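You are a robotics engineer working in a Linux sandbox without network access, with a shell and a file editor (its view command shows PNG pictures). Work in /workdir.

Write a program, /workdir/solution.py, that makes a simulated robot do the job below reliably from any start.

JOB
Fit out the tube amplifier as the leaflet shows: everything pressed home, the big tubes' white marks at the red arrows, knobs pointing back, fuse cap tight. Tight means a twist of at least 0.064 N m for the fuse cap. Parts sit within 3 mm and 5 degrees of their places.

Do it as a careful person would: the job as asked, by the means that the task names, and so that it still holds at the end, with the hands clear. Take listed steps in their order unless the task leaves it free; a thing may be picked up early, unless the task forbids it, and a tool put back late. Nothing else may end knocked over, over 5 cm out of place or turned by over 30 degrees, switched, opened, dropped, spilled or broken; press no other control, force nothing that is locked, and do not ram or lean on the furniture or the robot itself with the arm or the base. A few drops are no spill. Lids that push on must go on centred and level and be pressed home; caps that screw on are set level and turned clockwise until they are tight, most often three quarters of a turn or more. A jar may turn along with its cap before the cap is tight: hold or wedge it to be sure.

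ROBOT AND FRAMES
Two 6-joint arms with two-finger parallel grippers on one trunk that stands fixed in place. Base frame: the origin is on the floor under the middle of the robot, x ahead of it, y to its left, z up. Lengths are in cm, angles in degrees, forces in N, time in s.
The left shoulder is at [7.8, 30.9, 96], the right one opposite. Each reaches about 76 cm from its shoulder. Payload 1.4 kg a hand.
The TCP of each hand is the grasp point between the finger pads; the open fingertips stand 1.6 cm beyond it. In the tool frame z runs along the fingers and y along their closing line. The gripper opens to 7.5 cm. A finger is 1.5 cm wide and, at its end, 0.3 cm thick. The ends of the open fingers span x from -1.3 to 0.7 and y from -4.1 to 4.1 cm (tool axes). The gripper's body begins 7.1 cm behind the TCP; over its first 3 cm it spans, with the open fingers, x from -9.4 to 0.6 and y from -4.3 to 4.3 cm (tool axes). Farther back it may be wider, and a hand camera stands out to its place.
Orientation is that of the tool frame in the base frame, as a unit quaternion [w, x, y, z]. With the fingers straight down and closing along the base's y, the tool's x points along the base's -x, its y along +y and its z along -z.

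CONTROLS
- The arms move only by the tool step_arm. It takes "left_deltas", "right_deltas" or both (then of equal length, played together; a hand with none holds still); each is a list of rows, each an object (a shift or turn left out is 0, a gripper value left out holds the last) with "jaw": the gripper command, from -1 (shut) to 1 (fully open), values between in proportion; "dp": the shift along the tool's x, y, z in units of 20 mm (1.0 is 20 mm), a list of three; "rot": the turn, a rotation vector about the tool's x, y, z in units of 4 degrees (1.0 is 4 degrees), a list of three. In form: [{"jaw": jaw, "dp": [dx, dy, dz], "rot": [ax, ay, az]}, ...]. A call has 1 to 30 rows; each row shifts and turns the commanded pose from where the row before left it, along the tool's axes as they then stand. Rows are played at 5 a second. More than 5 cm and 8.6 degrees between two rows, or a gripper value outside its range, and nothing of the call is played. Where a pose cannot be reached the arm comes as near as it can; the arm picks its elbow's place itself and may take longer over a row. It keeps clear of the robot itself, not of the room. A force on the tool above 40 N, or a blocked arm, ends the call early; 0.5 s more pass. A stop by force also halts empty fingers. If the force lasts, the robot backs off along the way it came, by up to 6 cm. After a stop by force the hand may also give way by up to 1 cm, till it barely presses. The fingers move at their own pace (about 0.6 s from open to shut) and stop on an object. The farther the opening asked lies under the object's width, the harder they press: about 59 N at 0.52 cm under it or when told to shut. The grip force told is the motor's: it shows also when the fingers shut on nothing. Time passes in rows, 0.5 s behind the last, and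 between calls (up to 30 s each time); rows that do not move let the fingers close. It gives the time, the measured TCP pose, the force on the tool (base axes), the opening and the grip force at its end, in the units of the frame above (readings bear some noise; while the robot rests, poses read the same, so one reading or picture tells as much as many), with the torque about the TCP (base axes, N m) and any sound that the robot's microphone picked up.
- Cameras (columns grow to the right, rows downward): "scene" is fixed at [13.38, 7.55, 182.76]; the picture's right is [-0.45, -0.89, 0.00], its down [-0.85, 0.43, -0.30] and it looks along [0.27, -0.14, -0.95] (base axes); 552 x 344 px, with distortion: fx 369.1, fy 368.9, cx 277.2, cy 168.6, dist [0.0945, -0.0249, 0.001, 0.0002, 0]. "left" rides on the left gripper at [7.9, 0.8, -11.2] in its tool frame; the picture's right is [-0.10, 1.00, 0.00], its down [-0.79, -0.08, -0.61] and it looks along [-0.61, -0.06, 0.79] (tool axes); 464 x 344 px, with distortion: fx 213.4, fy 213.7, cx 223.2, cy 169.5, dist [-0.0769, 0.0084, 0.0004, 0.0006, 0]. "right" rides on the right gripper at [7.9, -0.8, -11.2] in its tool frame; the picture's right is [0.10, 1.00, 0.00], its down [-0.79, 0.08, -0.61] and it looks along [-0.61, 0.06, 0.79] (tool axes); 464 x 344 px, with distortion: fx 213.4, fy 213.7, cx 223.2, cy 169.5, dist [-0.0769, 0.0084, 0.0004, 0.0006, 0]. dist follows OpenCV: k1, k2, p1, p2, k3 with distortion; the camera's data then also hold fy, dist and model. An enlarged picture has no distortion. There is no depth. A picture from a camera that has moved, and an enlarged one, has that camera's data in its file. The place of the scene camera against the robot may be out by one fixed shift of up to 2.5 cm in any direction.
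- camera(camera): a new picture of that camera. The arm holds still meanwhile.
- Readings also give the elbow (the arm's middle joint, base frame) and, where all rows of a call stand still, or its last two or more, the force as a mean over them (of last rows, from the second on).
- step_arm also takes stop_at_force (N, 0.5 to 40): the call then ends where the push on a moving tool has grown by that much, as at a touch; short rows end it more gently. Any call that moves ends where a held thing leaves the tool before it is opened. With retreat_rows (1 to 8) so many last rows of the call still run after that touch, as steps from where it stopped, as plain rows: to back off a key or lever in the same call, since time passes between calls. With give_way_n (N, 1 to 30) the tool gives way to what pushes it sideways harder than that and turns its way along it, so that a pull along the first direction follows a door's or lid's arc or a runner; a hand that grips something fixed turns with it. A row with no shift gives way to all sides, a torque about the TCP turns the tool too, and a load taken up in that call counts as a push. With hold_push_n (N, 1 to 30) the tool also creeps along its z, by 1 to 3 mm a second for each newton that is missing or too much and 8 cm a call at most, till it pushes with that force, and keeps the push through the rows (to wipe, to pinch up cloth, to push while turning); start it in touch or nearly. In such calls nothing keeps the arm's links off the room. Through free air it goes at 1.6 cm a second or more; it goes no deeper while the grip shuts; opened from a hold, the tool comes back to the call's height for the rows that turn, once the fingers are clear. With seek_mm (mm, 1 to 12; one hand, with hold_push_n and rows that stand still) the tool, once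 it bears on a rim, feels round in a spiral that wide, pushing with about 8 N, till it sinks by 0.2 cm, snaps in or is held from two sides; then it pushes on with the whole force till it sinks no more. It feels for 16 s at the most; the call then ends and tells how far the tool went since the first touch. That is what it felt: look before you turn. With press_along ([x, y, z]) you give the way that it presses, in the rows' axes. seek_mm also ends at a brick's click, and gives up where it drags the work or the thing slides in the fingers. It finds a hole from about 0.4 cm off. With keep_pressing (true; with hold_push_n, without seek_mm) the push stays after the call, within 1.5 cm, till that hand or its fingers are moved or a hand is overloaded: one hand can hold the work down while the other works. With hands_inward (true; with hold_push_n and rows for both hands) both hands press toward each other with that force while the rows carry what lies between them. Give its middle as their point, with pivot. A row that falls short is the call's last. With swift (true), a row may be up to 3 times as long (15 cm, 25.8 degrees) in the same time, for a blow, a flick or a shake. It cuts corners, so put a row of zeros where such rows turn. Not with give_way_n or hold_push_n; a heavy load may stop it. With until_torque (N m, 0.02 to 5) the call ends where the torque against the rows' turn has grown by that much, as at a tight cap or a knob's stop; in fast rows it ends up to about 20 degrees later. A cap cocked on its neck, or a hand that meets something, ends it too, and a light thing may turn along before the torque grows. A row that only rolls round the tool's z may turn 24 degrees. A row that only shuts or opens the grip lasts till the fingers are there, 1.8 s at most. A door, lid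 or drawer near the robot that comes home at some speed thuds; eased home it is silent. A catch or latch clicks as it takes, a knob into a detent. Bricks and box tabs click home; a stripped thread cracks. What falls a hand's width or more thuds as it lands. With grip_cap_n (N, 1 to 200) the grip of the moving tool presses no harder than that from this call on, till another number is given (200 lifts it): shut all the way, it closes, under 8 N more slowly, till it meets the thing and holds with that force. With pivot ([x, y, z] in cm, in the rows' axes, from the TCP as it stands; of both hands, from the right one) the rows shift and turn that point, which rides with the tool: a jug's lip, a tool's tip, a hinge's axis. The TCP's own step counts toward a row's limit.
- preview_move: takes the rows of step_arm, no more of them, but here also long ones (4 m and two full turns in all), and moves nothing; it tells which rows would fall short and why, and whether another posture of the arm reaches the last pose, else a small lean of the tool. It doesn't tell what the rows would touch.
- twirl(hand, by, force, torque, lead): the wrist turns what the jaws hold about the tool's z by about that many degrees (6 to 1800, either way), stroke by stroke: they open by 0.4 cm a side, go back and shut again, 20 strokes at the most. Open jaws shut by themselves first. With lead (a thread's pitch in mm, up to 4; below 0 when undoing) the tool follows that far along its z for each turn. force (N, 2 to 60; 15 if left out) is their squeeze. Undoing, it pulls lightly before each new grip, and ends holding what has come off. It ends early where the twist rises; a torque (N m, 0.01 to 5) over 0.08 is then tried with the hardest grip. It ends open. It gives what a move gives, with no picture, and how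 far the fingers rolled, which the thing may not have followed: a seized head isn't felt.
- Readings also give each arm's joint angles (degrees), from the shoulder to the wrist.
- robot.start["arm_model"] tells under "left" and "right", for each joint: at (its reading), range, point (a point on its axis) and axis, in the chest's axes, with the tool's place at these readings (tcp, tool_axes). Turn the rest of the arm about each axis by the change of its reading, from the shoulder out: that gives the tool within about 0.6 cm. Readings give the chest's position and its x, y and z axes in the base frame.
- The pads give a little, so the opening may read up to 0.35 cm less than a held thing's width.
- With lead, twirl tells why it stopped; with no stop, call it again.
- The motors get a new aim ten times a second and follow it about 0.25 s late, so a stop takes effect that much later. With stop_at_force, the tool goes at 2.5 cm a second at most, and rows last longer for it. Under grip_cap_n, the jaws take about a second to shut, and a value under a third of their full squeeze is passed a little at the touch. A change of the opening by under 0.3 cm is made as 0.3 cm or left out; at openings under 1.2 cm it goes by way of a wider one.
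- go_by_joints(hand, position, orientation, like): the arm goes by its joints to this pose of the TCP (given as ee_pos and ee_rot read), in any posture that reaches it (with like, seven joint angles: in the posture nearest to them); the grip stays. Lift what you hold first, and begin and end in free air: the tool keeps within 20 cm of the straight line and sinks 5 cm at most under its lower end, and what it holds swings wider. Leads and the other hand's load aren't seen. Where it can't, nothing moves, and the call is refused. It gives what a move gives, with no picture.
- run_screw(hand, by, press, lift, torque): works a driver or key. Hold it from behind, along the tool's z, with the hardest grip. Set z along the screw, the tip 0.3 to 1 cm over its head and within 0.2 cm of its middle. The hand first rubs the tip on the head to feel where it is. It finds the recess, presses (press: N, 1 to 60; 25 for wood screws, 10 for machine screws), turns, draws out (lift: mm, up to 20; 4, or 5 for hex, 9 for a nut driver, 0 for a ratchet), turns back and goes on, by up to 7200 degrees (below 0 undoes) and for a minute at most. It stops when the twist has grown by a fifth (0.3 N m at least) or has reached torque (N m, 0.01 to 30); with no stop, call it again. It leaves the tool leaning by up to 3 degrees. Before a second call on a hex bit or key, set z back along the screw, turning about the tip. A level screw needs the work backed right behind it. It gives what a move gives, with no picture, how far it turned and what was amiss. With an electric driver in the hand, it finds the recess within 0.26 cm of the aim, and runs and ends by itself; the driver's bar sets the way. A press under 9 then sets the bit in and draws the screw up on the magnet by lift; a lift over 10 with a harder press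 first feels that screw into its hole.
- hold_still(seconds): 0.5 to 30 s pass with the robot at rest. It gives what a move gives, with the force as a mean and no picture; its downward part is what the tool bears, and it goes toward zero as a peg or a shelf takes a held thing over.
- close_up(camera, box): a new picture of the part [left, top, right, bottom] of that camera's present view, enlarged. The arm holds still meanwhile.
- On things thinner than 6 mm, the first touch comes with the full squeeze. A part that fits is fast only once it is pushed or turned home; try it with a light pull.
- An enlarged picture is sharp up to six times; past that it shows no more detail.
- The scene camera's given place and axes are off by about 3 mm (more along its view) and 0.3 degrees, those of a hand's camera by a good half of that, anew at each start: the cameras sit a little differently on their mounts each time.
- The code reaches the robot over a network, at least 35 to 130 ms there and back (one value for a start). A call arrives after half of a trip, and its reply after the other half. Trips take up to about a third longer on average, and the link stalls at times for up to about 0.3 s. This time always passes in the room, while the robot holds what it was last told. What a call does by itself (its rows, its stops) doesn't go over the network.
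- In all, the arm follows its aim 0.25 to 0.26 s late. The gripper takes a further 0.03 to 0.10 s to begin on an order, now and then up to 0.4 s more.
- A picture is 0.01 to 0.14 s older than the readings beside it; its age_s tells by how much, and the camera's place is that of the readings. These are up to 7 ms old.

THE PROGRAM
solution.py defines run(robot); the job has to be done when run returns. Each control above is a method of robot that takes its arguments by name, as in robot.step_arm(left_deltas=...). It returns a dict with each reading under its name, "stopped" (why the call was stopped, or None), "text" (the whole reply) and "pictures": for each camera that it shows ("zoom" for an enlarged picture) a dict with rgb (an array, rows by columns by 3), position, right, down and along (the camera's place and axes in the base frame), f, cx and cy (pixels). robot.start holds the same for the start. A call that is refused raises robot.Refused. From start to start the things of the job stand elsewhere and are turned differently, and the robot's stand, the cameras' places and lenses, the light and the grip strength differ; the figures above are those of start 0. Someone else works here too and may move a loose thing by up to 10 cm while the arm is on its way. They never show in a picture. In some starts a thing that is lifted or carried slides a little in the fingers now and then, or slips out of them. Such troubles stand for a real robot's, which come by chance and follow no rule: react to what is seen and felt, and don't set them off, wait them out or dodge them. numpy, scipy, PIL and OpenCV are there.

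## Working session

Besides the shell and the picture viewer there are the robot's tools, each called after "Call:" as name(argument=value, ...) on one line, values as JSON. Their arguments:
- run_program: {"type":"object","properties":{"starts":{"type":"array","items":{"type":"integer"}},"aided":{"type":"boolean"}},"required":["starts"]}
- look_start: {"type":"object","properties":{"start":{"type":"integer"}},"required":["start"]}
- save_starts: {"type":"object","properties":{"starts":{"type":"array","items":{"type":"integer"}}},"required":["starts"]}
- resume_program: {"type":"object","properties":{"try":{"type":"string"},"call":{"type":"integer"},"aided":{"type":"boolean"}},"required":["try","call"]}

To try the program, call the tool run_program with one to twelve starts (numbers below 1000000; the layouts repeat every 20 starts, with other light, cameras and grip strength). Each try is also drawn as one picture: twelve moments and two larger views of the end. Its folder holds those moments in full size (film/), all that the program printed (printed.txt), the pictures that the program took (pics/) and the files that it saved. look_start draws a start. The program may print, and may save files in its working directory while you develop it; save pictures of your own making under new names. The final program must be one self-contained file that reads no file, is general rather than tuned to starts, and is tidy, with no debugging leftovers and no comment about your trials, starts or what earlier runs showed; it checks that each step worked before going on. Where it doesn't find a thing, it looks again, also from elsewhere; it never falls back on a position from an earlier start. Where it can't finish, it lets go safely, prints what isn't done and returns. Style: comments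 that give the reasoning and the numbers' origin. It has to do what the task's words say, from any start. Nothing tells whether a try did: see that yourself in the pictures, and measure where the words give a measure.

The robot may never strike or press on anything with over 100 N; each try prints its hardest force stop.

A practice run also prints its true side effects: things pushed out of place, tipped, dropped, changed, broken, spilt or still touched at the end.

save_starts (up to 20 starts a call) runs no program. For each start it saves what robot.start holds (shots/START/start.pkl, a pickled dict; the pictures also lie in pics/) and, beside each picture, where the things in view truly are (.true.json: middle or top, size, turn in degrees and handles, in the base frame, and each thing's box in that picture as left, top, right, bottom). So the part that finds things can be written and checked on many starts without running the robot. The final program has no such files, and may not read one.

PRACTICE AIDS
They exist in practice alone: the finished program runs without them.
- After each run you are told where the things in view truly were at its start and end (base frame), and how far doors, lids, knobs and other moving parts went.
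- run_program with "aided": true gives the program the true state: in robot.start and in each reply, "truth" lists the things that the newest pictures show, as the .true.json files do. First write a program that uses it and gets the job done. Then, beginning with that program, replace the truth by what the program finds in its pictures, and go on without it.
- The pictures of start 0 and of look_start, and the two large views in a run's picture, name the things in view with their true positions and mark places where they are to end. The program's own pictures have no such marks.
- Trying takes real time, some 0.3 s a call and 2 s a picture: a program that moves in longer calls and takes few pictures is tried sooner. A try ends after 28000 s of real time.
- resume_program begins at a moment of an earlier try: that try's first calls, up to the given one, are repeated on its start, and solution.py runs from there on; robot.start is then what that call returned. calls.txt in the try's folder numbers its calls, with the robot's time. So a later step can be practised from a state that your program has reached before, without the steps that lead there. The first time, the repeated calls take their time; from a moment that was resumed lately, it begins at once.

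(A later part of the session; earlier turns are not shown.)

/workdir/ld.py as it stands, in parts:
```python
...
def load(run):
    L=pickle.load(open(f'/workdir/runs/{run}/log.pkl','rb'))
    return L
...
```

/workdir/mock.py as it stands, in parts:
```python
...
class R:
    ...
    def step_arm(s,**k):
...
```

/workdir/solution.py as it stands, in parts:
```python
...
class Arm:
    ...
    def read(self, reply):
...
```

```bash
cd /workdir && cat src/d_arm.py
```

```text
# ------------------------------------------------------------------ the arm

FULL_OPENING = 7.5
# One finger in the tool frame, as x, thickness outward from its inner face, z (measured in side views).
FINGER = np.array([(0.7, 0, 1.6), (-0.4, 0, 1.6), (0.7, 0.35, 1.6), (-0.4, 0.35, 1.6), (0.7, 0, -6.0), (0.7, 3.2, -6.0),
                   (-6.5, 0, -3.8), (-6.5, 2.6, -3.8), (-9.3, 0, -6.0), (-9.3, 3.2, -6.0)])
# Per joint, from the shoulder out: how far friction leaves it behind its command (measured on slow moves).
FRICTION = np.radians([0.2, 0.8, 0.3, 0.15, 0.25, 0.2])
SHAKE = np.radians([0.3, 0.9, 0.45, 0.45, 0.45, 0.4])            # a swing of one row that just stirs each joint
STIFFNESS = np.array([80.0, 80.0, 80.0, 10.0, 10.0, 10.0])       # N m a radian, from torque against lag in a push
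# Boxes for twofold enlargements that are clear of the gripper.
MIDDLE, CORNERS = [116, 40, 348, 212], [[0, 0, 232, 172], [232, 0, 464, 172]]


class Trouble(Exception):
    """A step didn't go as meant; the job looks again and carries on from what it then finds."""


def hand_rotation(yaw, tilt):
    """Closing line level; yaw (degrees) is where the hand faces, tilt how far the fingers rise toward there."""
    return turn_z(yaw) @ turn([0, -np.radians(tilt), 0]) @ np.diag([-1.0, 1.0, -1.0])


class Chain:
    """The arm's six joints, from robot.start["arm_model"]."""

    def __init__(self, model, chest):
        self.joints = [i for i, (low, high) in enumerate(model["range"]) if high > low]
        self.rest = np.radians(model["at"])[self.joints]
        self.limits = np.radians(model["range"])[self.joints]
        self.points = apply(chest, model["point"])[self.joints]
        self.axes = unit(np.array(model["axis"])[self.joints] @ chest[:3, :3].T)
        self.tool = chest @ pose(Rotation.from_matrix(np.array(model["tool_axes"]).T).as_matrix(), model["tcp"])

    def walk(self, q):
        """The tool's pose, and each joint's point and axis."""
        T, points, axes = np.eye(4), np.empty((6, 3)), np.empty((6, 3))
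        for i in range(6):
            points[i], axes[i] = apply(T, self.points[i]), T[:3, :3] @ self.axes[i]
            R = turn(self.axes[i] * (q[i] - self.rest[i]))
            T = T @ pose(R, self.points[i] - R @ self.points[i])
        return T @ self.tool, points, axes

    def pose(self, q):
        return self.walk(q)[0]

    def jacobian(self, q):
        T, points, axes = self.walk(q)
        return np.vstack([np.cross(axes, T[:3, 3] - points).T, axes.T])

    def solve(self, T, q):
        """Joint angles near q that reach T, or None."""
        scale = np.array([1, 1, 1, 20, 20, 20.0])
        for _ in range(40):
            miss = gap(T, self.pose(q)) * scale
            if np.linalg.norm(miss) < 1e-3:
                return q
            J = self.jacobian(q) * scale[:, None]
            step = np.linalg.solve(J.T @ J + 0.05 * np.eye(6), J.T @ miss)
            q = np.clip(q + step * min(1, 0.35 / np.abs(step).max()), *self.limits.T)
        return None

    def room(self, q):
        """Degrees left to the nearest joint limit."""
        return np.degrees(np.minimum(q - self.limits[:, 0], self.limits[:, 1] - q).min())

    def leverage(self, q):
        """Gravity's lever on each joint, about 1 for a level forearm; the masses are rough guesses."""
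        T, points, axes = self.walk(q)
        hand = 0.6 * points[5] + 0.4 * T[:3, 3]
        masses = np.array([hand, 0.25 * points[2] + 0.35 * points[3] + 0.4 * hand, 0.45 * points[3] + 0.55 * hand,
                           hand, hand, hand])
        return (axes * np.cross(masses - points, -UP)).sum(1) / 30


class Calibration:
    """A Kalman filter from the motors' angles to where hand and camera truly are against the kit.

    The links stand off their motors by a fixed angle, a sag under gravity and the gears' play; what these do
    not explain is slack, which is forgotten as the joint travels. Every look at the kit updates all of it, and
    also how far the mat has slipped under the chassis (x, y and turn), as the presses make the chassis creep.
    """
    OFFSET, SAG, PLAY, SLACK, KIT, MOUNT, SLIP = (slice(6 * i, 6 * i + 6) for i in range(7))
    SLACK_SIZE = np.radians([0.15, 0.12, 0.12, 0.12, 0.1, 0.1])

    def __init__(self, chain, mount):
        self.chain, self.mount = chain, mount
        self.kit = np.eye(4)        # until the kit is placed, poses are in the base frame
        self.x = np.zeros(39)
        self.x[self.SAG] = np.radians([0, 0.4, 0.8, 0.8, 0, 0])
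        self.x[self.PLAY] = np.radians([0.15, 0, 0, 0, 0.08, 0.07])
        self.P = np.diag(np.r_[np.radians([1.0, 2.2, 2.2, 2.2, 1.5, 1.5]), np.radians([0.01, 0.8, 1.0, 1.0, 1.0, 0.1]),
                               np.radians([0.07, 0.05, 0.07, 0.04, 0.04, 0.03]), self.SLACK_SIZE,
                               np.zeros(6), 0.15, 0.15, 0.15, np.radians([0.2] * 3), 0.02, 0.02, np.radians(0.02)] ** 2)

    def place(self, kit, across, up, twist):
        """Takes the kit to stand level at this pose, with spreads of cm sideways and upward and of degrees of turn."""
        self.kit = pose(turn_z(yaw_of(kit)), kit[:3, 3])
        self.P[self.KIT, self.KIT] = spreads(across, up, 0.03, twist)

    def play(self):
        return self.x[self.PLAY]

    def links(self, q, way, x):
        return q + x[self.OFFSET] + x[self.SAG] * self.chain.leverage(q) - x[self.PLAY] * way + x[self.SLACK]

    def tool(self, q, way, x=None):
        x = self.x if x is None else x
        return inverse(moved(self.kit, x[self.KIT])) @ self.chain.pose(self.links(q, way, x))

    def camera_mount(self, x=None):
        return moved(self.mount, (self.x if x is None else x)[self.MOUNT])

    def camera(self, q, way, x=None):
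        return self.tool(q, way, x) @ self.camera_mount(x)

    def motors(self, tool, way, q):
        """Motor angles near q that put the tool at this pose in the kit's frame, or None."""
        links = self.chain.solve(moved(self.kit, self.x[self.KIT]) @ tool, q)
        if links is None:
            return None
        q = links
        for _ in range(3):
            q = q + links - self.links(q, way, self.x)
        return q

    def travelled(self, angles):
        keep = np.ones_like(self.x)
        keep[self.SLACK] = np.exp(-np.abs(angles) / 0.25 - 0.05)
        self.x *= keep
        self.P *= np.outer(keep, keep)
        self.P[self.SLACK, self.SLACK] += np.diag((1 - keep[self.SLACK] ** 2) * self.SLACK_SIZE ** 2)

    def nudged(self):
        """Allows for the chassis having crept by some tenths of a millimetre, while the mat stayed."""
        creep = np.zeros((len(self.x), 3))
        creep[self.KIT][:2, :2], creep[self.KIT][5, 2], creep[self.SLIP] = self.kit[:2, :2], 1, -np.eye(3)
        self.P += creep @ np.diag([0.04, 0.03, np.radians(0.05)]) ** 2 @ creep.T

    def expect(self, q, way):
        """The camera's expected pose; how that and the slip depend on the state, and their covariance."""
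        camera, units = self.camera(q, way), np.eye(len(self.x))
        H = np.stack([gap(self.camera(q, way, self.x + 1e-5 * e), camera) / 1e-5 for e in units], 1)
        H = np.vstack([H, units[self.SLIP]])
        return camera, H, H @ self.P @ H.T

    def learn(self, H, step, information):
        """Takes in a fit that had this filter's covariance as its prior."""
        S = H @ self.P @ H.T
        gain = self.P @ H.T @ np.linalg.inv(S)
        self.x += gain @ step
        self.P -= gain @ (S - np.linalg.inv(information)) @ gain.T
        self.P = (self.P + self.P.T) / 2


class Arm:
    """One arm with its camera. Poses are the true ones, in the kit's frame, unless they are called commands."""

    def __init__(self, robot, side):
        self.robot, self.side = robot, side
        self.outward = 1 if side == "left" else -1
        start = robot.start
        chest = pose(np.array(start["chest axes"], float).T, start["chest position"])
        self.chain = Chain(start["arm_model"][side], chest)
        self.q, self.way, self.calibration = self.chain.rest, np.zeros(6), None
        self.random = np.random.default_rng(0)
        self.sounds = ""                # what the microphone has picked up since this was last cleared
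        self.holding = 0.0              # the width of what is between the fingers
        self.read(start)
        self.command = self.reading
        view = Shot(start["pictures"][side])
        self.lens, self.size = (view.f, view.centre), view.size
        self.calibration = Calibration(self.chain, inverse(self.reading) @ view.told)

    def read(self, reply):
        self.reply = reply
        w, x, y, z = reply[self.side + "_ee_rot"]
        self.reading = pose(Rotation.from_quat([x, y, z, w]).as_matrix(), reply[self.side + "_ee_pos"])
        self.opening = reply[self.side + "_gripper_width"]
        self.force = np.array(reply[self.side + "_wrist_force"])
        self.moment = np.array(reply[self.side + "_moment"])
        # Angles (to 0.045 degrees) and pose (to 0.02 cm and 0.07 degrees) are rounded apart, so both count.
        told = np.radians(reply[self.side + "_joint angles"])[self.chain.joints]
        scale = np.radians(0.045) / np.r_[[0.02] * 3, np.radians([0.07] * 3)]
        J = self.chain.jacobian(told) * scale[:, None]
        q = told + np.linalg.solve(J.T @ J + np.eye(6), J.T @ (gap(self.reading, self.chain.pose(told)) * scale))
        self.way = np.clip(self.way + (q - self.q) / np.radians(0.15), -1, 1)
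        if self.calibration:
            self.calibration.travelled(q - self.q)
        self.q = q

    def tool(self):
        return self.calibration.tool(self.q, self.way)

    def camera(self):
        return self.calibration.camera(self.q, self.way)

    def facing(self):
        """The hand's yaw, as hand_rotation takes it."""
        x, y = self.tool()[:2, 1]
        return np.degrees(np.arctan2(-x, y))

    def motors(self, tool, way=None, near=None):
        q = self.calibration.motors(tool, self.way if way is None else way, self.q if near is None else near)
        if q is None:
            raise Trouble("a pose is out of reach")
        return q

    def ease(self, tool):
        """How freely the arm stands at a pose: degrees to the nearest joint limit (stretched counts as one), or -1."""
        q = self.calibration.motors(tool, np.zeros(6), self.chain.rest)
        return -1.0 if q is None else self.chain.room(q)

    # -- moving

    def send(self, commands, opening=None, **options):
        """Plays commanded poses, a row to each; gives why the robot stopped early, or None."""
        poses, last = [], self.command
        for T in commands:
            step = gap(T, last)
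            count = int(max(np.linalg.norm(step[:3]) / 4.9, np.degrees(np.linalg.norm(step[3:])) / 8.5)) + 1
            poses += [moved(last, step * (i + 1) / count) for i in range(count)]
            last = T
        for first in range(0, len(poses), 30):
            rows, last = [], self.command
            for T in poses[first:first + 30]:
                step = inverse(last) @ T
                rows.append({"dp": (step[:3, 3] / 2).tolist(),
                             "rot": (np.degrees(turn_vector(step[:3, :3])) / 4).tolist()})
                last = T
            if opening is not None:
                rows[0]["jaw"] = float(np.clip(2 * opening / FULL_OPENING - 1, -1, 1))
            self.read(self.robot.step_arm(**{self.side + "_deltas": rows}, **options))
            self.command = last
            self.sounds += str(self.reply.get("heard", ""))
            fell_short = any("out of reach" in key for key in self.reply)
            if self.reply["stopped"] or fell_short:
                self.command = self.reading         # the robot has given up the command
            if self.opening < self.holding / 2:
                self.holding = 0.0
                raise Trouble("the part has slipped out of the fingers")
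            if self.reply["stopped"] or fell_short:
                return self.reply["stopped"] or "out of reach"
        return None

    def move(self, commands, opening=None):
        """Plays commands through free air, where any stop means trouble."""
        stopped = self.send(commands, opening)
        if stopped:
            raise Trouble(f"a move was stopped ({stopped})")

    def commanded_angles(self):
        q = self.chain.solve(self.command, self.q)
        return self.q if q is None else q

    def ramp(self, q0, q1, pace):
        """Commands along the joints' straight way, easing in and out; pace is the mean cm to a row."""
        marks = [self.chain.pose(q0 + (q1 - q0) * t) for t in np.linspace(0, 1, 7)]
        steps = np.array([gap(a, b) for a, b in zip(marks, marks[1:])])
        length, angle = np.linalg.norm(steps[:, :3], axis=1).max() * 6, np.linalg.norm(steps[:, 3:], axis=1).max() * 6
        count = int(np.ceil(max(length / pace, np.degrees(angle) / 5.3, 1)))      # peak 1.57 times the mean, under 8.6
        return [self.chain.pose(q0 + (q1 - q0) * (1 - np.cos(np.pi * i / count)) / 2) for i in range(1, count + 1)]

    def recall(self, way, gain):
        """The robot never tells its command, and that wanders. At rest in free air it lies just the friction ahead
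        of joints that last turned these ways; a small difference from that is noise in part, a large one is not."""
        believed = self.commanded_angles()
        difference = self.q + way * FRICTION - believed
        lost = (np.abs(difference) > FRICTION + np.radians(1.2)).any()
        self.command = self.chain.pose(believed + (1 if lost else gain) * difference)

    def travel(self, tools, pace=3.0, opening=None):
        """A free move by the joints' straight way from pose to pose; good to about half a centimetre."""
        commands, command, q = [], self.commanded_angles(), self.q
        for tool in tools:
            before, q = q, self.motors(tool, near=q)
            way = np.clip((q - before) / np.radians(0.5), -1, 1)
            commands += self.ramp(command, q + way * FRICTION, pace)
            command = q + way * FRICTION
        self.move(commands + commands[-1:], opening)
        self.recall(way, 0.4)

    def follow(self, path, count):
        """Commands along path(0...1), easing in and out, with the friction made up for from the first row on."""
        commands, q = [], self.q
        way, ahead = np.zeros(6), self.commanded_angles() - self.q
        for i in range(1, count + 1):
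            before, q = q, self.motors(path((1 - np.cos(np.pi * i / count)) / 2), near=q)
            way = np.clip(way + (q - before) / np.radians(0.15), -1, 1)
            ahead = ahead + np.abs(way) * (np.sign(way) * FRICTION - ahead)
            play = self.calibration.play() * np.abs(way) * (np.sign(way) - self.way)
            commands.append(self.chain.pose(q + ahead + play))
        return commands + commands[-1:]

    def line(self, tool, pace=1.0, degrees=5.0):
        start = self.tool()
        step = gap(tool, start)
        count = int(max(np.linalg.norm(step[:3]) / pace, np.degrees(np.linalg.norm(step[3:])) / degrees)) + 2
        return self.follow(lambda t: moved(start, step * t), count)

    def glide(self, tool, pace=1.0):
        self.move(self.line(tool, pace))

    def rise(self, height, pace=0.7):
        """Lifts the hand straight up, by less where that would take a joint to its limit."""
        for step in np.arange(height, 0.4, -0.5):
            if self.ease(lifted(self.tool(), step)) > 4:
                self.glide(lifted(self.tool(), step), pace)
                return self.recall(self.way, 0.3)

    def grip(self, opening, force=None):
        """Opens or shuts the fingers; under a limit to their force they take a second longer."""
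        self.holding = 0.0
        self.send([self.command] * (7 if force else 2), opening, grip_cap_n=force or 200)

    def shake(self, aims, strengths):
        """Commands that swing about these joint angles, one way and the other in turn."""
        signs = self.random.choice([-1, 1], 6)
        return [self.chain.pose(aim + signs * SHAKE * strength * (-1) ** i)
                for i, (aim, strength) in enumerate(zip(aims, strengths))]

    def settle(self, tool, gain=0.6, rows=12):
        """Comes to rest at a pose nearby, to about 0.6 mm: a dying shake works the joints free of their friction."""
        q = self.motors(tool, np.zeros(6))
        self.move(self.shake([q] * (rows + 1), np.r_[np.linspace(1.9, 0.5, rows), 0]))
        self.way = np.zeros(6)
        self.recall(self.way, gain)

    def land(self, tool, point, drop=0.2, beyond=0.5):
        """Sets one of the tool's points down where it is at this pose, to about 1 mm.

        The arm settles just above; then the shoulder alone lowers it, while friction holds the other joints.
        """
        J = self.chain.jacobian(self.q)[:, 1]
        sweep = self.calibration.kit[:3, :3].T @ (J[:3] + np.cross(J[3:], self.reading[:3, :3] @ point))
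        q = self.motors(pose(None, drop * sweep / sweep[2]) @ tool, np.zeros(6))
        down = -np.eye(6)[1] * np.sign(sweep[2]) * (FRICTION[1] + (drop + beyond) / abs(sweep[2]))
        aims = [q] * 13 + [q + down * t for t in (0.5, 0.75, 1)]
        self.move(self.shake(aims, np.r_[np.linspace(1.9, 0.5, 12), np.zeros(4)]))
        self.way = np.eye(6)[1] * np.sign(down)

    def strain(self, force, point):
        """What to add to the joints' commands for the tool to push with a force (kit's axes) at one of its points.

        The joints are springs of unlike strength, so a plain shift of the command would also push sideways.
        """
        force = self.calibration.kit[:3, :3] @ force
        lever = self.reading[:3, :3] @ point
        bend = self.chain.jacobian(self.q).T @ np.r_[force / 100, np.cross(lever, force) / 100] / STIFFNESS
        return bend * min(1, 0.125 / np.abs(bend).max())       # with friction on top, the robot calls 0.17 blocked

    def aim(self, angles, rows=3):
        """Takes the command to these joint angles evenly."""
        start = self.commanded_angles()
        return self.send([self.chain.pose(start + (angles - start) * min(i / rows, 1)) for i in range(1, rows + 2)])

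    def relax(self):
        """Takes the load off: the command comes back to where the joints stand."""
        self.aim(self.q, 4)

    def bear_down(self, forces):
        """Pushes harder than plain rows may, with one force after another until a snap is heard; then lets up.

        The robot's command creeps down by an amount that it doesn't tell; about 6 N to a centimetre, by the
        force that is left. The way back is therefore no part of the command as it is known here.
        """
        for force in forces:
            stopped = self.send([self.command] * 8, hold_push_n=force, press_along=(-self.tool()[2, :3]).tolist())
            if stopped or "snap" in self.sounds:
                break
        self.relax()
        for _ in range(5):
            if abs(self.force[2]) < 2.5:
                break
            known = self.command
            self.send([lifted(known, np.clip(self.force[2] / 7, -1, 2))] * 3)
            self.command = known

    # -- looking

    def covered(self, seen):
        """Which points, in the camera's frame, lie behind the gripper in the picture."""
        xy = seen[:, :2] / np.maximum(seen[:, 2:], 0.5)
        covered = xy[:, 1] > 0.3                      # the gripper's body
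        for side in (-1, 1):
            finger = (FINGER + [0, self.opening / 2, 0]) * [1, side, 1]
            corners = apply(inverse(self.calibration.camera_mount()), finger)
            hull = cv2.convexHull(np.float32(corners[:, :2] / corners[:, 2:]), clockwise=False)[:, 0]
            along = unit(np.roll(hull, -1, 0) - hull)
            offset = xy[:, None] - hull
            covered |= (along[:, 0] * offset[..., 1] - along[:, 1] * offset[..., 0] > -0.02).all(1)
        return covered

    def picture(self, box=None):
        if box is None:
            return Shot(self.robot.camera(camera=self.side)["pictures"][self.side])
        return Shot(self.robot.close_up(camera=self.side, box=[int(round(v)) for v in box])["pictures"]["zoom"])

    def pictures(self):
        """The whole view and its middle, taken at rest: after a long move the soft arm may still be sinking."""
        for _ in range(3):
            shots = [self.picture(), self.picture(MIDDLE)]
            expected = self.reading @ self.calibration.mount
            if all(np.linalg.norm((shot.told - expected)[:3, 3]) < 0.22 for shot in shots):      # 0.1 cm is usual
                break
            self.send([self.command] * 2)
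        return shots

    def close_up(self, points, least=78):
        """An enlarged picture that holds these points; 78 px of the view is the sixfold limit of sharpness."""
        seen = apply(inverse(self.camera()), points)
        pixels = seen[:, :2] / np.maximum(seen[:, 2:], 1) * self.lens[0] + self.lens[1]
        low, high = pixels.min(0), pixels.max(0)
        half = self.size * min(1, max(((high - low + 8) / self.size).max(), least / self.size[0])) / 2
        middle = np.clip((low + high) / 2, half, self.size - half)
        return self.picture([*(middle - half), *(middle + half)])

    def mirrored(self, place, yaw, tilt):
        """A pose that is given for the left hand, for this one."""
        return pose(hand_rotation(yaw * self.outward, tilt), np.multiply(place, (1, self.outward, 1)))

    def find_kit(self):
        """Finds the kit with the hand's own camera, from about the height that the hands start at."""
        for place, yaw in (((36, 28, 104), -25), ((41, 17, 104), -10), ((30, 17, 102), -15), ((34, 42, 101), -35)):
            self.travel([self.mirrored(place, yaw, 30)], opening=FULL_OPENING)
            shots = self.pictures()
            found = find_kit(shots[0], 3, self.covered)
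            if found is not None:
                self.calibration.place(self.camera() @ inverse(found), 2.0, 2.0, 3)
                camera, H, covariance = self.calibration.expect(self.q, self.way)
                guess, model = np.r_[gap(found, camera), 0, 0, 0], kit_model(camera, [], self.covered)
                fit = fit_edges(shots, model, guess, np.zeros(9), np.linalg.inv(covariance), (5, 3))
                return self.calibration.learn(H, fit.x, fit.information)
        raise Trouble("the amplifier isn't to be seen")

    def locate(self, shots, posts, landmarks):
        """Finds the camera against the kit in these pictures, and learns from it. False if the kit wasn't found."""
        camera, H, covariance = self.calibration.expect(self.q, self.way)
        model = kit_model(camera, posts, self.covered, self.calibration.x[Calibration.SLIP], landmarks)
        precision, zero = np.linalg.inv(covariance), np.zeros(9)
        unsure = np.sqrt(covariance.diagonal()[3:6].max()) > np.radians(0.7)
        fit = None
        if not unsure:
            rough = fit_edges(shots[:1], model, zero, zero, precision, (6, 4))
            fit = fit_edges(shots, model, rough.x, zero, precision, (5, 3))
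        if unsure or fit.share < 0.7:
            wide = locate_edges(shots, model, zero, covariance * (1 if unsure else 9), 45)
            wide = fit_edges(shots, model, wide.x, zero, precision, (3,))
            fit = wide if unsure or wide.share > fit.share else fit
        if fit.hits < 25 or fit.share < (0.5 if fit.hits > 60 else 0.8):
            return False
        self.calibration.learn(H, fit.x, fit.information)
        return True
```

```bash
cd /workdir && sed -n '403,410p' runs/042_start53/calls.txt | cut -c1-200; echo; sed -n '375,381p' runs/042_start54/calls.txt | cut -c1-200; echo; sed -n '181,187p' runs/042_start57/calls.txt | cut -c1-200; grep -h "left the tool" runs/0[234]*/trace.txt | cut -c1-100 | wc -l; grep "left the tool" runs/0[234]*/trace.txt | cut -c1-100
```

```text
403 535.9 s step_arm
404 536.0 s camera
405 536.0 s close_up
406 536.2 s close_up
407 537.4 s step_arm
408 539.4 s step_arm
409 541.0 s step_arm
410 542.6 s step_arm

375 480.4 s close_up
376 483.3 s step_arm
377 486.1 s step_arm
378 487.2 s step_arm
379 489.1 s step_arm
380 490.6 s step_arm
381 492.2 s step_arm

181 195.3 s close_up
182 198.3 s step_arm
183 201.1 s step_arm
184 202.3 s step_arm
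185 204.8 s step_arm
186 206.6 s step_arm
187 208.2 s step_arm
10
runs/022_start15/trace.txt: 392.5 !! 295 stopped in row 4 (left hand): the held thing left the tool;
runs/022_start16/trace.txt: 465.5 !! 354 stopped in row 3 (left hand): the held thing left the tool;
runs/033_start47/trace.txt:1316.0 !! 863 stopped in row 5 (right hand): the held thing left the tool
runs/034_start48/trace.txt:1443.8 !! 969 stopped in row 5 (right hand): the held thing left the tool
runs/036_start209/trace.txt:  57.0 !! 77 stopped in row 5 (left hand): the held thing left the tool;
runs/038_start18/trace.txt:  88.7 !! 128 stopped in row 5 (left hand): the held thing left the tool;
runs/038_start48/trace.txt: 505.8 !! 423 stopped in row 9 (left hand): the held thing left the tool;
runs/042_start53/trace.txt: 539.4 !! 408 stopped in row 8 (right hand): the held thing left the tool
runs/042_start54/trace.txt: 489.1 !! 379 stopped in row 8 (right hand): the held thing left the tool
runs/042_start57/trace.txt: 204.8 !! 185 stopped in row 8 (left hand): the held thing left the tool;
```

View /workdir/runs/042_start53/film.png

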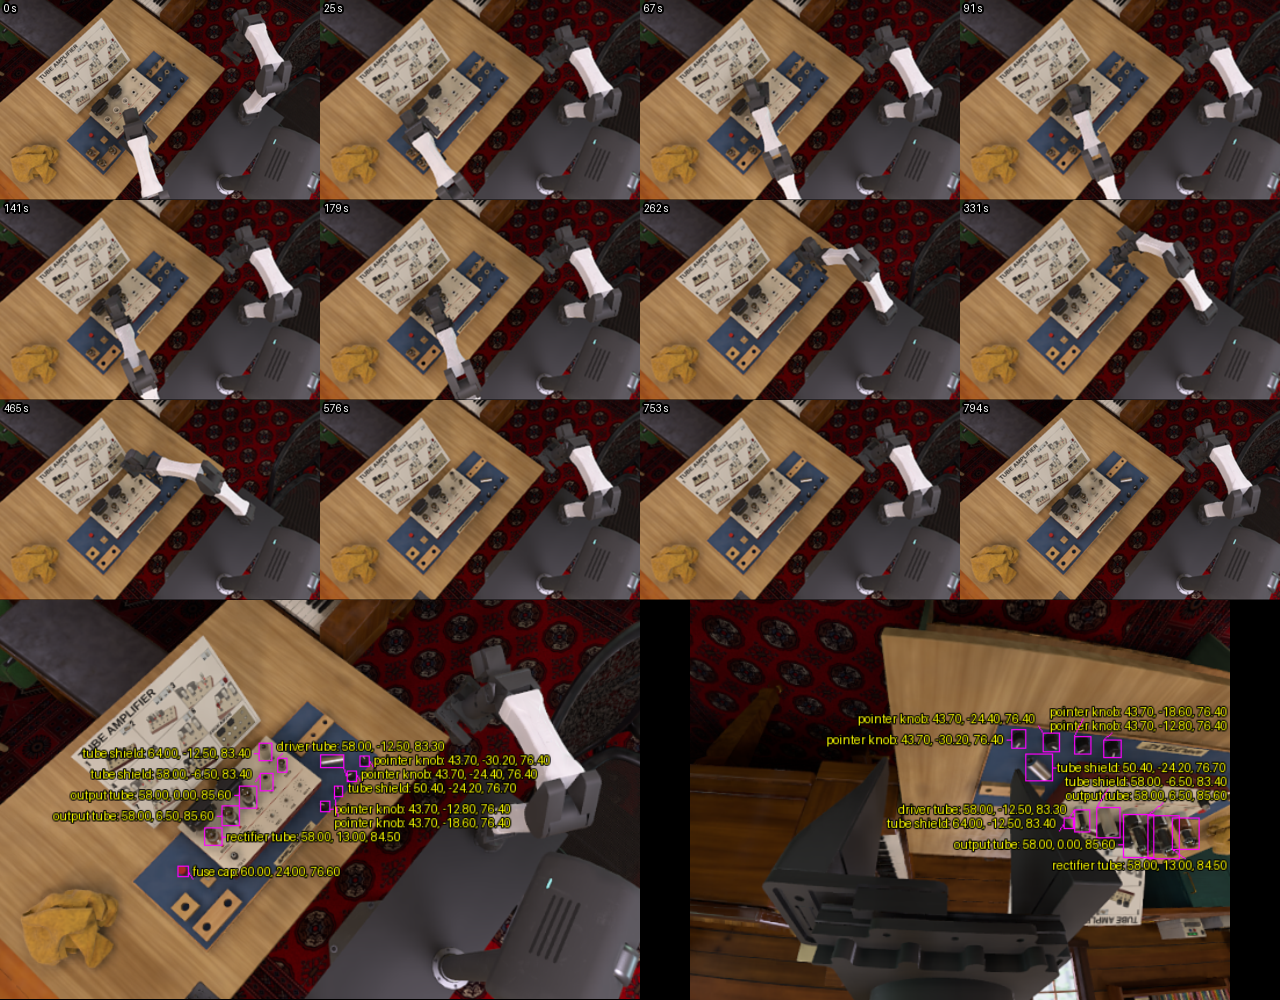

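```bash
cd /workdir && cat > mkrep.py <<'E'
"""mkrep.py force : solution.py that repeats the logged grip+lift of runs 042 (53,54,57) with another grip force"""
import pickle,sys,json
F=float(sys.argv[1]); D={}
for st,call,side,name in((53,407,'right','tube shield'),(54,378,'right','tube shield'),(57,184,'left','rectifier tube')):
    L=[e for e in pickle.load(open(f'runs/042_start{st}/log.pkl','rb'))[1:] if e[0]!='note']
    D[round(L[call-2][2]['clock'])]=(side,name,L[call-1][1],L[call][1])
open('solution.py','w').write('''import numpy as np
D=%r; F=%r
def run(robot):
    side,name,grip,lift=D[min(D,key=lambda c:abs(c-robot.start['clock']))]
    def show(r):
        p=np.array(r[side+'_ee_pos']); T=sorted([t for t in r.get('truth') or [] if name in t['name']],key=lambda t:np.linalg.norm(t['centre']-p))
        print(r['clock'],p,r[side+'_gripper_width'],r[side+'_gripper_force'],T and (T[0]['centre'],T[0]['tilt']),r['stopped'])
    k=side+'_deltas'
    if F<100: grip[k]=grip[k]+[{}]*5
    grip['grip_cap_n']=F; show(robot.step_arm(**grip)); show(robot.step_arm(**lift))
    for _ in range(2): show(robot.step_arm(**{k:[{}]*3}))
'''%(D,F))
E
python3 mkrep.py 12; head -c 900 solution.py
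```

```text
"""Fits out the tube amplifier in the leaflet's order: big tubes, drivers, shields, fuse, fuse cap, knobs.

The sockets forgive about 1 mm, while the arms' readings are off by several millimetres and degrees. So the kit
itself serves as the yardstick: before every grasp and every insertion the hand's camera fits the kit's edges,
and a filter learns from that how the arm truly stands. Each part is found in the pictures, measured again in the
fingers, felt into its place, pressed until it snaps and looked at once more. A step that fails is tried anew
from what the pictures then show.
"""
from contextlib import suppress
from dataclasses import dataclass
from functools import lru_cache

import cv2
import numpy as np
from scipy.spatial.transform import Rotation

UP = np.array([0.0, 0.0, 1.0])


# ------------------------------------------------------------------ poses
# A pose is a 4x4 matrixTraceback (most recent call last):
  File "/workdir/mkrep.py", line 6, in <module>
    D[round(L[call-2][2]['clock'])]=(side,name,L[call-1][1],L[call][1])
            ~~~~~~~~~~~~^^^^^^^^^
KeyError: 'clock'
```

Call:
resume_program(try="042_start57", call=183, aided=true)

```text
start 57: the program ran to its end; ended at 201 s after 0 calls; force stops 0; side effects: none; picture: runs/043_start57/film.png
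truly, at the start (base frame, cm): rectifier tube middle [53.0, 30.0, 79.6], turned -55.0 degrees; output tube middle [45.5, 22.5, 80.7], turned -140.0 degrees; output tube middle [45.5, 30.0, 80.7], turned -70.0 degrees; driver tube middle [59.5, -21.5, 78.6], turned -90.0 degrees; driver tube middle [59.5, -26.7, 78.6], turned -90.0 degrees; driver tube middle [59.5, -31.9, 78.6], turned -90.0 degrees; tube shield middle [52.0, -21.1, 78.4], turned -90.0 degrees; tube shield middle [52.0, -26.7, 78.4], turned -90.0 degrees; tube shield middle [52.0, -32.3, 78.4], turned -90.0 degrees; fuse cap middle [60.0, 24.0, 76.6], turned -90.0 degrees; pointer knob middle [43.7, -12.8, 76.4], turned -65.0 degrees; pointer knob middle [43.7, -18.6, 76.4], turned -130.0 degrees; pointer knob middle [43.7, -24.4, 76.4], turned -25.0 degrees; pointer knob middle [43.7, -30.2, 76.4], turned -105.0 degrees
truly, at the end (base frame, cm): rectifier tube middle [53.0, 30.0, 79.6], turned -55.0 degrees; output tube middle [58.0, 6.5, 85.6], turned -90.0 degrees; output tube middle [58.0, 0.0, 85.6], turned -91.0 degrees; driver tube middle [59.5, -21.5, 78.6], turned -90.0 degrees; driver tube middle [59.5, -26.7, 78.6], turned -90.0 degrees; driver tube middle [59.5, -31.9, 78.6], turned -90.0 degrees; tube shield middle [52.0, -21.1, 78.4], turned -90.0 degrees; tube shield middle [52.0, -26.7, 78.4], turned -90.0 degrees; tube shield middle [52.0, -32.3, 78.4], turned -90.0 degrees; pointer knob middle [43.7, -12.8, 76.4], turned -65.0 degrees; pointer knob middle [43.7, -18.6, 76.4], turned -130.0 degrees; pointer knob middle [43.7, -24.4, 76.4], turned -25.0 degrees; pointer knob middle [43.7, -30.2, 76.4], turned -105.0 degrees; yellow band t-shirt middle [71.2, 50.8, 78.0],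 its own corners (two of the hem, then the upper outer ends) [[75.4, 53.4, 74.6], [71.5, 49.7, 74.6], [59.9, 53.5, 74.6], [68.2, 54.4, 74.6]], the middle of its top edge [68.0, 52.9, 80.3], 16% lying open; amplifier kit board middle [55.0, 0.0, 75.7], turned -90.0 degrees; amplifier chassis middle [58.0, 0.0, 81.2], turned -90.0 degrees
_
    view = Shot(start["pictures"][side])
                ~~~~~~~~~~~~~~~~~^^^^^^
KeyError: 'left'
```

```bash
cd /workdir && sed -i "s/round(L\[call-2\]\[2\]\['clock'\])/round(L[call-1][2]['clock'])/" mkrep.py && python3 mkrep.py 12 && python3 - <<'E'
exec(open('/workdir/solution.py').read())
for c,(s,n,g,l) in D.items(): print(c,s,n,g,len(l[s+'_deltas']))
E
```

```text
537 right tube shield {'right_deltas': [{'dp': [0.0, 0.0, 0.0], 'rot': [8.604773947149652e-17, 3.4617528056381104e-17, 2.2095468191572137e-15], 'jaw': -1.0}, {'dp': [0.0, 0.0, 0.0], 'rot': [8.604773947149652e-17, 3.4617528056381104e-17, 2.2095468191572137e-15]}], 'grip_cap_n': 200} 8
487 right tube shield {'right_deltas': [{'dp': [0.0, 0.0, 0.0], 'rot': [5.292524121855082e-15, 6.550347398167127e-15, -1.8106572648384742e-15], 'jaw': -1.0}, {'dp': [0.0, 0.0, 0.0], 'rot': [-7.296147843019988e-16, 1.594546839916315e-17, 6.066164119574206e-16]}], 'grip_cap_n': 200} 8
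202 left rectifier tube {'left_deltas': [{'dp': [0.0, 0.0, 0.0], 'rot': [-6.80502763177924e-15, 3.844050555973941e-15, 5.545772047045368e-15], 'jaw': -1.0}, {'dp': [0.0, 0.0, 0.0], 'rot': [1.7514395708868193e-15, 7.314097154313948e-18, -5.788020235796956e-16]}], 'grip_cap_n': 200} 8
```

Call:
resume_program(try="042_start57", call=183, aided=true)

```text
start 57: the program ran to its end; ended at 209 s after 4 calls; force stops 0; side effects: ta rectifier is still touched; picture: runs/044_start57/film.png
truly, at the start (base frame, cm): rectifier tube middle [53.0, 30.0, 79.6], turned -55.0 degrees; output tube middle [45.5, 22.5, 80.7], turned -140.0 degrees; output tube middle [45.5, 30.0, 80.7], turned -70.0 degrees; driver tube middle [59.5, -21.5, 78.6], turned -90.0 degrees; driver tube middle [59.5, -26.7, 78.6], turned -90.0 degrees; driver tube middle [59.5, -31.9, 78.6], turned -90.0 degrees; tube shield middle [52.0, -21.1, 78.4], turned -90.0 degrees; tube shield middle [52.0, -26.7, 78.4], turned -90.0 degrees; tube shield middle [52.0, -32.3, 78.4], turned -90.0 degrees; fuse cap middle [60.0, 24.0, 76.6], turned -90.0 degrees; pointer knob middle [43.7, -12.8, 76.4], turned -65.0 degrees; pointer knob middle [43.7, -18.6, 76.4], turned -130.0 degrees; pointer knob middle [43.7, -24.4, 76.4], turned -25.0 degrees; pointer knob middle [43.7, -30.2, 76.4], turned -105.0 degrees
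truly, at the end (base frame, cm): cartridge fuse middle [53.5, 21.5, 77.0], turned -90.0 degrees; rectifier tube middle [53.0, 30.0, 82.9], turned -55.0 degrees; output tube middle [58.0, 6.5, 85.6], turned -90.0 degrees; output tube middle [58.0, 0.0, 85.6], turned -91.0 degrees; driver tube middle [59.5, -21.5, 78.6], turned -90.0 degrees; driver tube middle [59.5, -26.7, 78.6], turned -90.0 degrees; driver tube middle [59.5, -31.9, 78.6], turned -90.0 degrees; tube shield middle [52.0, -21.1, 78.4], turned -90.0 degrees; tube shield middle [52.0, -26.7, 78.4], turned -90.0 degrees; tube shield middle [52.0, -32.3, 78.4], turned -90.0 degrees; fuse cap middle [60.0, 24.0, 76.6], turned -90.0 degrees; pointer knob middle [43.7, -12.8, 76.4], turned -65.0 degrees; pointer knob middle [43.7, -18.6, 76.4], turned -130.0 degrees; pointer knob middle [43.7, -24.4, 76.4], turned -25.0 degrees; pointer knob middle [43.7, -30.2, 76.4], turned -105.0 degrees; yellow band t-shirt middle [71.2, 50.8, 78.0], its own corners (two of the hem, then the upper outer ends) [[75.4, 53.4, 74.6], [71.5, 49.7, 74.6], [59.9, 53.5, 74.6], [68.2, 54.4, 74.6]], the middle of its top edge [68.0, 52.9, 80.3], 16% lying open
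203.9 [53.3  30.02 80.27] 3.15 8.5 ([53.1, 30.0, 79.6], 0) None
206.2 [53.28 30.08 83.65] 3.15 9.5 ([53.0, 30.0, 82.9], 0) None
207.4 [53.29 30.08 83.66] 3.15 9.0 ([53.0, 30.0, 82.9], 0) None
208.6 [53.3  30.09 83.68] 3.15 9.2 ([53.0, 30.0, 82.9], 0) None
```

Call:
resume_program(try="042_start53", call=406, aided=true)

```text
start 53: the program ran to its end; ended at 544 s after 4 calls; force stops 0; side effects: none; picture: runs/045_start53/film.png
truly, at the start (base frame, cm): rectifier tube middle [53.0, 30.0, 79.6], turned -55.0 degrees; output tube middle [45.5, 22.5, 80.7], turned -140.0 degrees; output tube middle [45.5, 30.0, 80.7], turned -70.0 degrees; driver tube middle [59.5, -21.5, 78.6], turned -90.0 degrees; driver tube middle [59.5, -26.7, 78.6], turned -90.0 degrees; driver tube middle [59.5, -31.9, 78.6], turned -90.0 degrees; tube shield middle [52.0, -21.1, 78.4], turned -90.0 degrees; tube shield middle [52.0, -26.7, 78.4], turned -90.0 degrees; tube shield middle [52.0, -32.3, 78.4], turned -90.0 degrees; fuse cap middle [60.0, 24.0, 76.6], turned -90.0 degrees; pointer knob middle [43.7, -12.8, 76.4], turned -65.0 degrees; pointer knob middle [43.7, -18.6, 76.4], turned -130.0 degrees; pointer knob middle [43.7, -24.4, 76.4], turned -25.0 degrees; pointer knob middle [43.7, -30.2, 76.4], turned -105.0 degrees; amplifier kit board middle [55.0, 0.0, 75.7], turned -90.0 degrees; amplifier chassis middle [58.0, 0.0, 81.2], turned -90.0 degrees
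truly, at the end (base frame, cm): rectifier tube middle [58.0, 13.0, 84.5], turned -89.0 degrees; output tube middle [58.0, 6.5, 85.6], turned -91.0 degrees; output tube middle [58.0, 0.0, 85.6], turned -91.0 degrees; driver tube middle [58.0, -12.5, 83.3], turned -88.0 degrees; driver tube middle [58.0, -6.5, 83.3], turned -89.0 degrees; driver tube middle [64.0, -12.5, 83.3], turned -90.0 degrees; tube shield middle [49.8, -24.2, 76.7], turned -39.0 degrees; tube shield middle [58.0, -6.5, 83.4], turned -92.0 degrees; tube shield middle [64.0, -12.5, 83.4], turned -89.0 degrees; fuse cap middle [60.0, 24.0, 76.6], turned -90.0 degrees; pointer knob middle [43.7, -12.8, 76.4], turned -65.0 degrees; pointer knob middle [43.7, -18.6, 76.4], turned -130.0 degrees; pointer knob middle [43.7, -24.4, 76.4], turned -25.0 degrees; pointer knob middle [43.7, -30.2, 76.4], turned -105.0 degrees; amplifier chassis middle [58.0, 0.0, 81.2], turned -90.0 degrees; amplifier kit board middle [55.0, 0.0, 75.7], turned -90.0 degrees
539.1 [ 51.98 -21.03  79.76] 2.49 13.0 ([52.0, -21.1, 78.4], 0) None
541.5 [ 52.21 -21.14  83.42] 1.36 0.0 ([49.8, -24.2, 76.7], 90) stopped in row 8 (right hand): the held thing left the tool; the commanded pose is now the measured one
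542.7 [ 52.18 -21.08  83.38] 0.0 18.0 ([49.8, -24.2, 76.7], 90) None
543.8 [ 52.18 -21.08  83.38] 0.0 17.8 ([49.8, -24.2, 76.7], 90) None
```

```bash
cd /workdir && python3 - <<'E'
s=open('mkrep.py').read()
s=s.replace("F=float(sys.argv[1]);","F=float(sys.argv[1]); U=float(sys.argv[2]);").replace("D=%r; F=%r","D=%r; F=%r; U=%r").replace("%(D,F))","%(D,F,U))")
s=s.replace("    grip['grip_cap_n']=F;","    if U: grip[k][0]['jaw']=((2.5 if 'shield' in name else 3.17)-U)/3.75-1\n    grip['grip_cap_n']=F;")
open('mkrep.py','w').write(s)
E
python3 mkrep.py 200 0.3
```

```text
(no output)
```

Call:
resume_program(try="042_start53", call=406, aided=true)

```text
start 53: the program ran to its end; ended at 542 s after 4 calls; force stops 0; side effects: ta shield is still touched; picture: runs/046_start53/film.png
truly, at the start (base frame, cm): rectifier tube middle [53.0, 30.0, 79.6], turned -55.0 degrees; output tube middle [45.5, 22.5, 80.7], turned -140.0 degrees; output tube middle [45.5, 30.0, 80.7], turned -70.0 degrees; driver tube middle [59.5, -21.5, 78.6], turned -90.0 degrees; driver tube middle [59.5, -26.7, 78.6], turned -90.0 degrees; driver tube middle [59.5, -31.9, 78.6], turned -90.0 degrees; tube shield middle [52.0, -21.1, 78.4], turned -90.0 degrees; tube shield middle [52.0, -26.7, 78.4], turned -90.0 degrees; tube shield middle [52.0, -32.3, 78.4], turned -90.0 degrees; fuse cap middle [60.0, 24.0, 76.6], turned -90.0 degrees; pointer knob middle [43.7, -12.8, 76.4], turned -65.0 degrees; pointer knob middle [43.7, -18.6, 76.4], turned -130.0 degrees; pointer knob middle [43.7, -24.4, 76.4], turned -25.0 degrees; pointer knob middle [43.7, -30.2, 76.4], turned -105.0 degrees; amplifier kit board middle [55.0, 0.0, 75.7], turned -90.0 degrees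; amplifier chassis middle [58.0, 0.0, 81.2], turned -90.0 degrees
truly, at the end (base frame, cm): rectifier tube middle [58.0, 13.0, 84.5], turned -89.0 degrees; output tube middle [58.0, 6.5, 85.6], turned -91.0 degrees; output tube middle [58.0, 0.0, 85.6], turned -91.0 degrees; driver tube middle [58.0, -12.5, 83.3], turned -88.0 degrees; tube shield middle [52.1, -21.1, 82.0], turned -90.0 degrees; tube shield middle [58.0, -6.5, 83.4], turned -92.0 degrees; tube shield middle [64.0, -12.5, 83.4], turned -89.0 degrees; fuse cap middle [60.0, 24.0, 76.6], turned -90.0 degrees; pointer knob middle [43.7, -12.8, 76.4], turned -65.0 degrees; pointer knob middle [43.7, -18.6, 76.4], turned -130.0 degrees; pointer knob middle [43.7, -24.4, 76.4], turned -25.0 degrees; pointer knob middle [43.7, -30.2, 76.4], turned -105.0 degrees; amplifier chassis middle [58.0, 0.0, 81.2], turned -90.0 degrees; amplifier kit board middle [55.0, 0.0, 75.7], turned -90.0 degrees; amplifier leaflet middle [84.0, 0.0, 87.8], turned -90.0 degrees
537.5 [ 51.96 -20.89  79.76] 2.46 25.4 ([52.0, -21.1, 78.4], 1) None
539.7 [ 52.07 -21.07  83.29] 2.46 25.5 ([52.1, -21.1, 81.9], 1) None
540.9 [ 52.08 -21.07  83.3 ] 2.46 25.0 ([52.1, -21.1, 81.9], 1) None
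542.0 [ 52.09 -21.07  83.31] 2.46 25.2 ([52.1, -21.1, 82.0], 1) None
```

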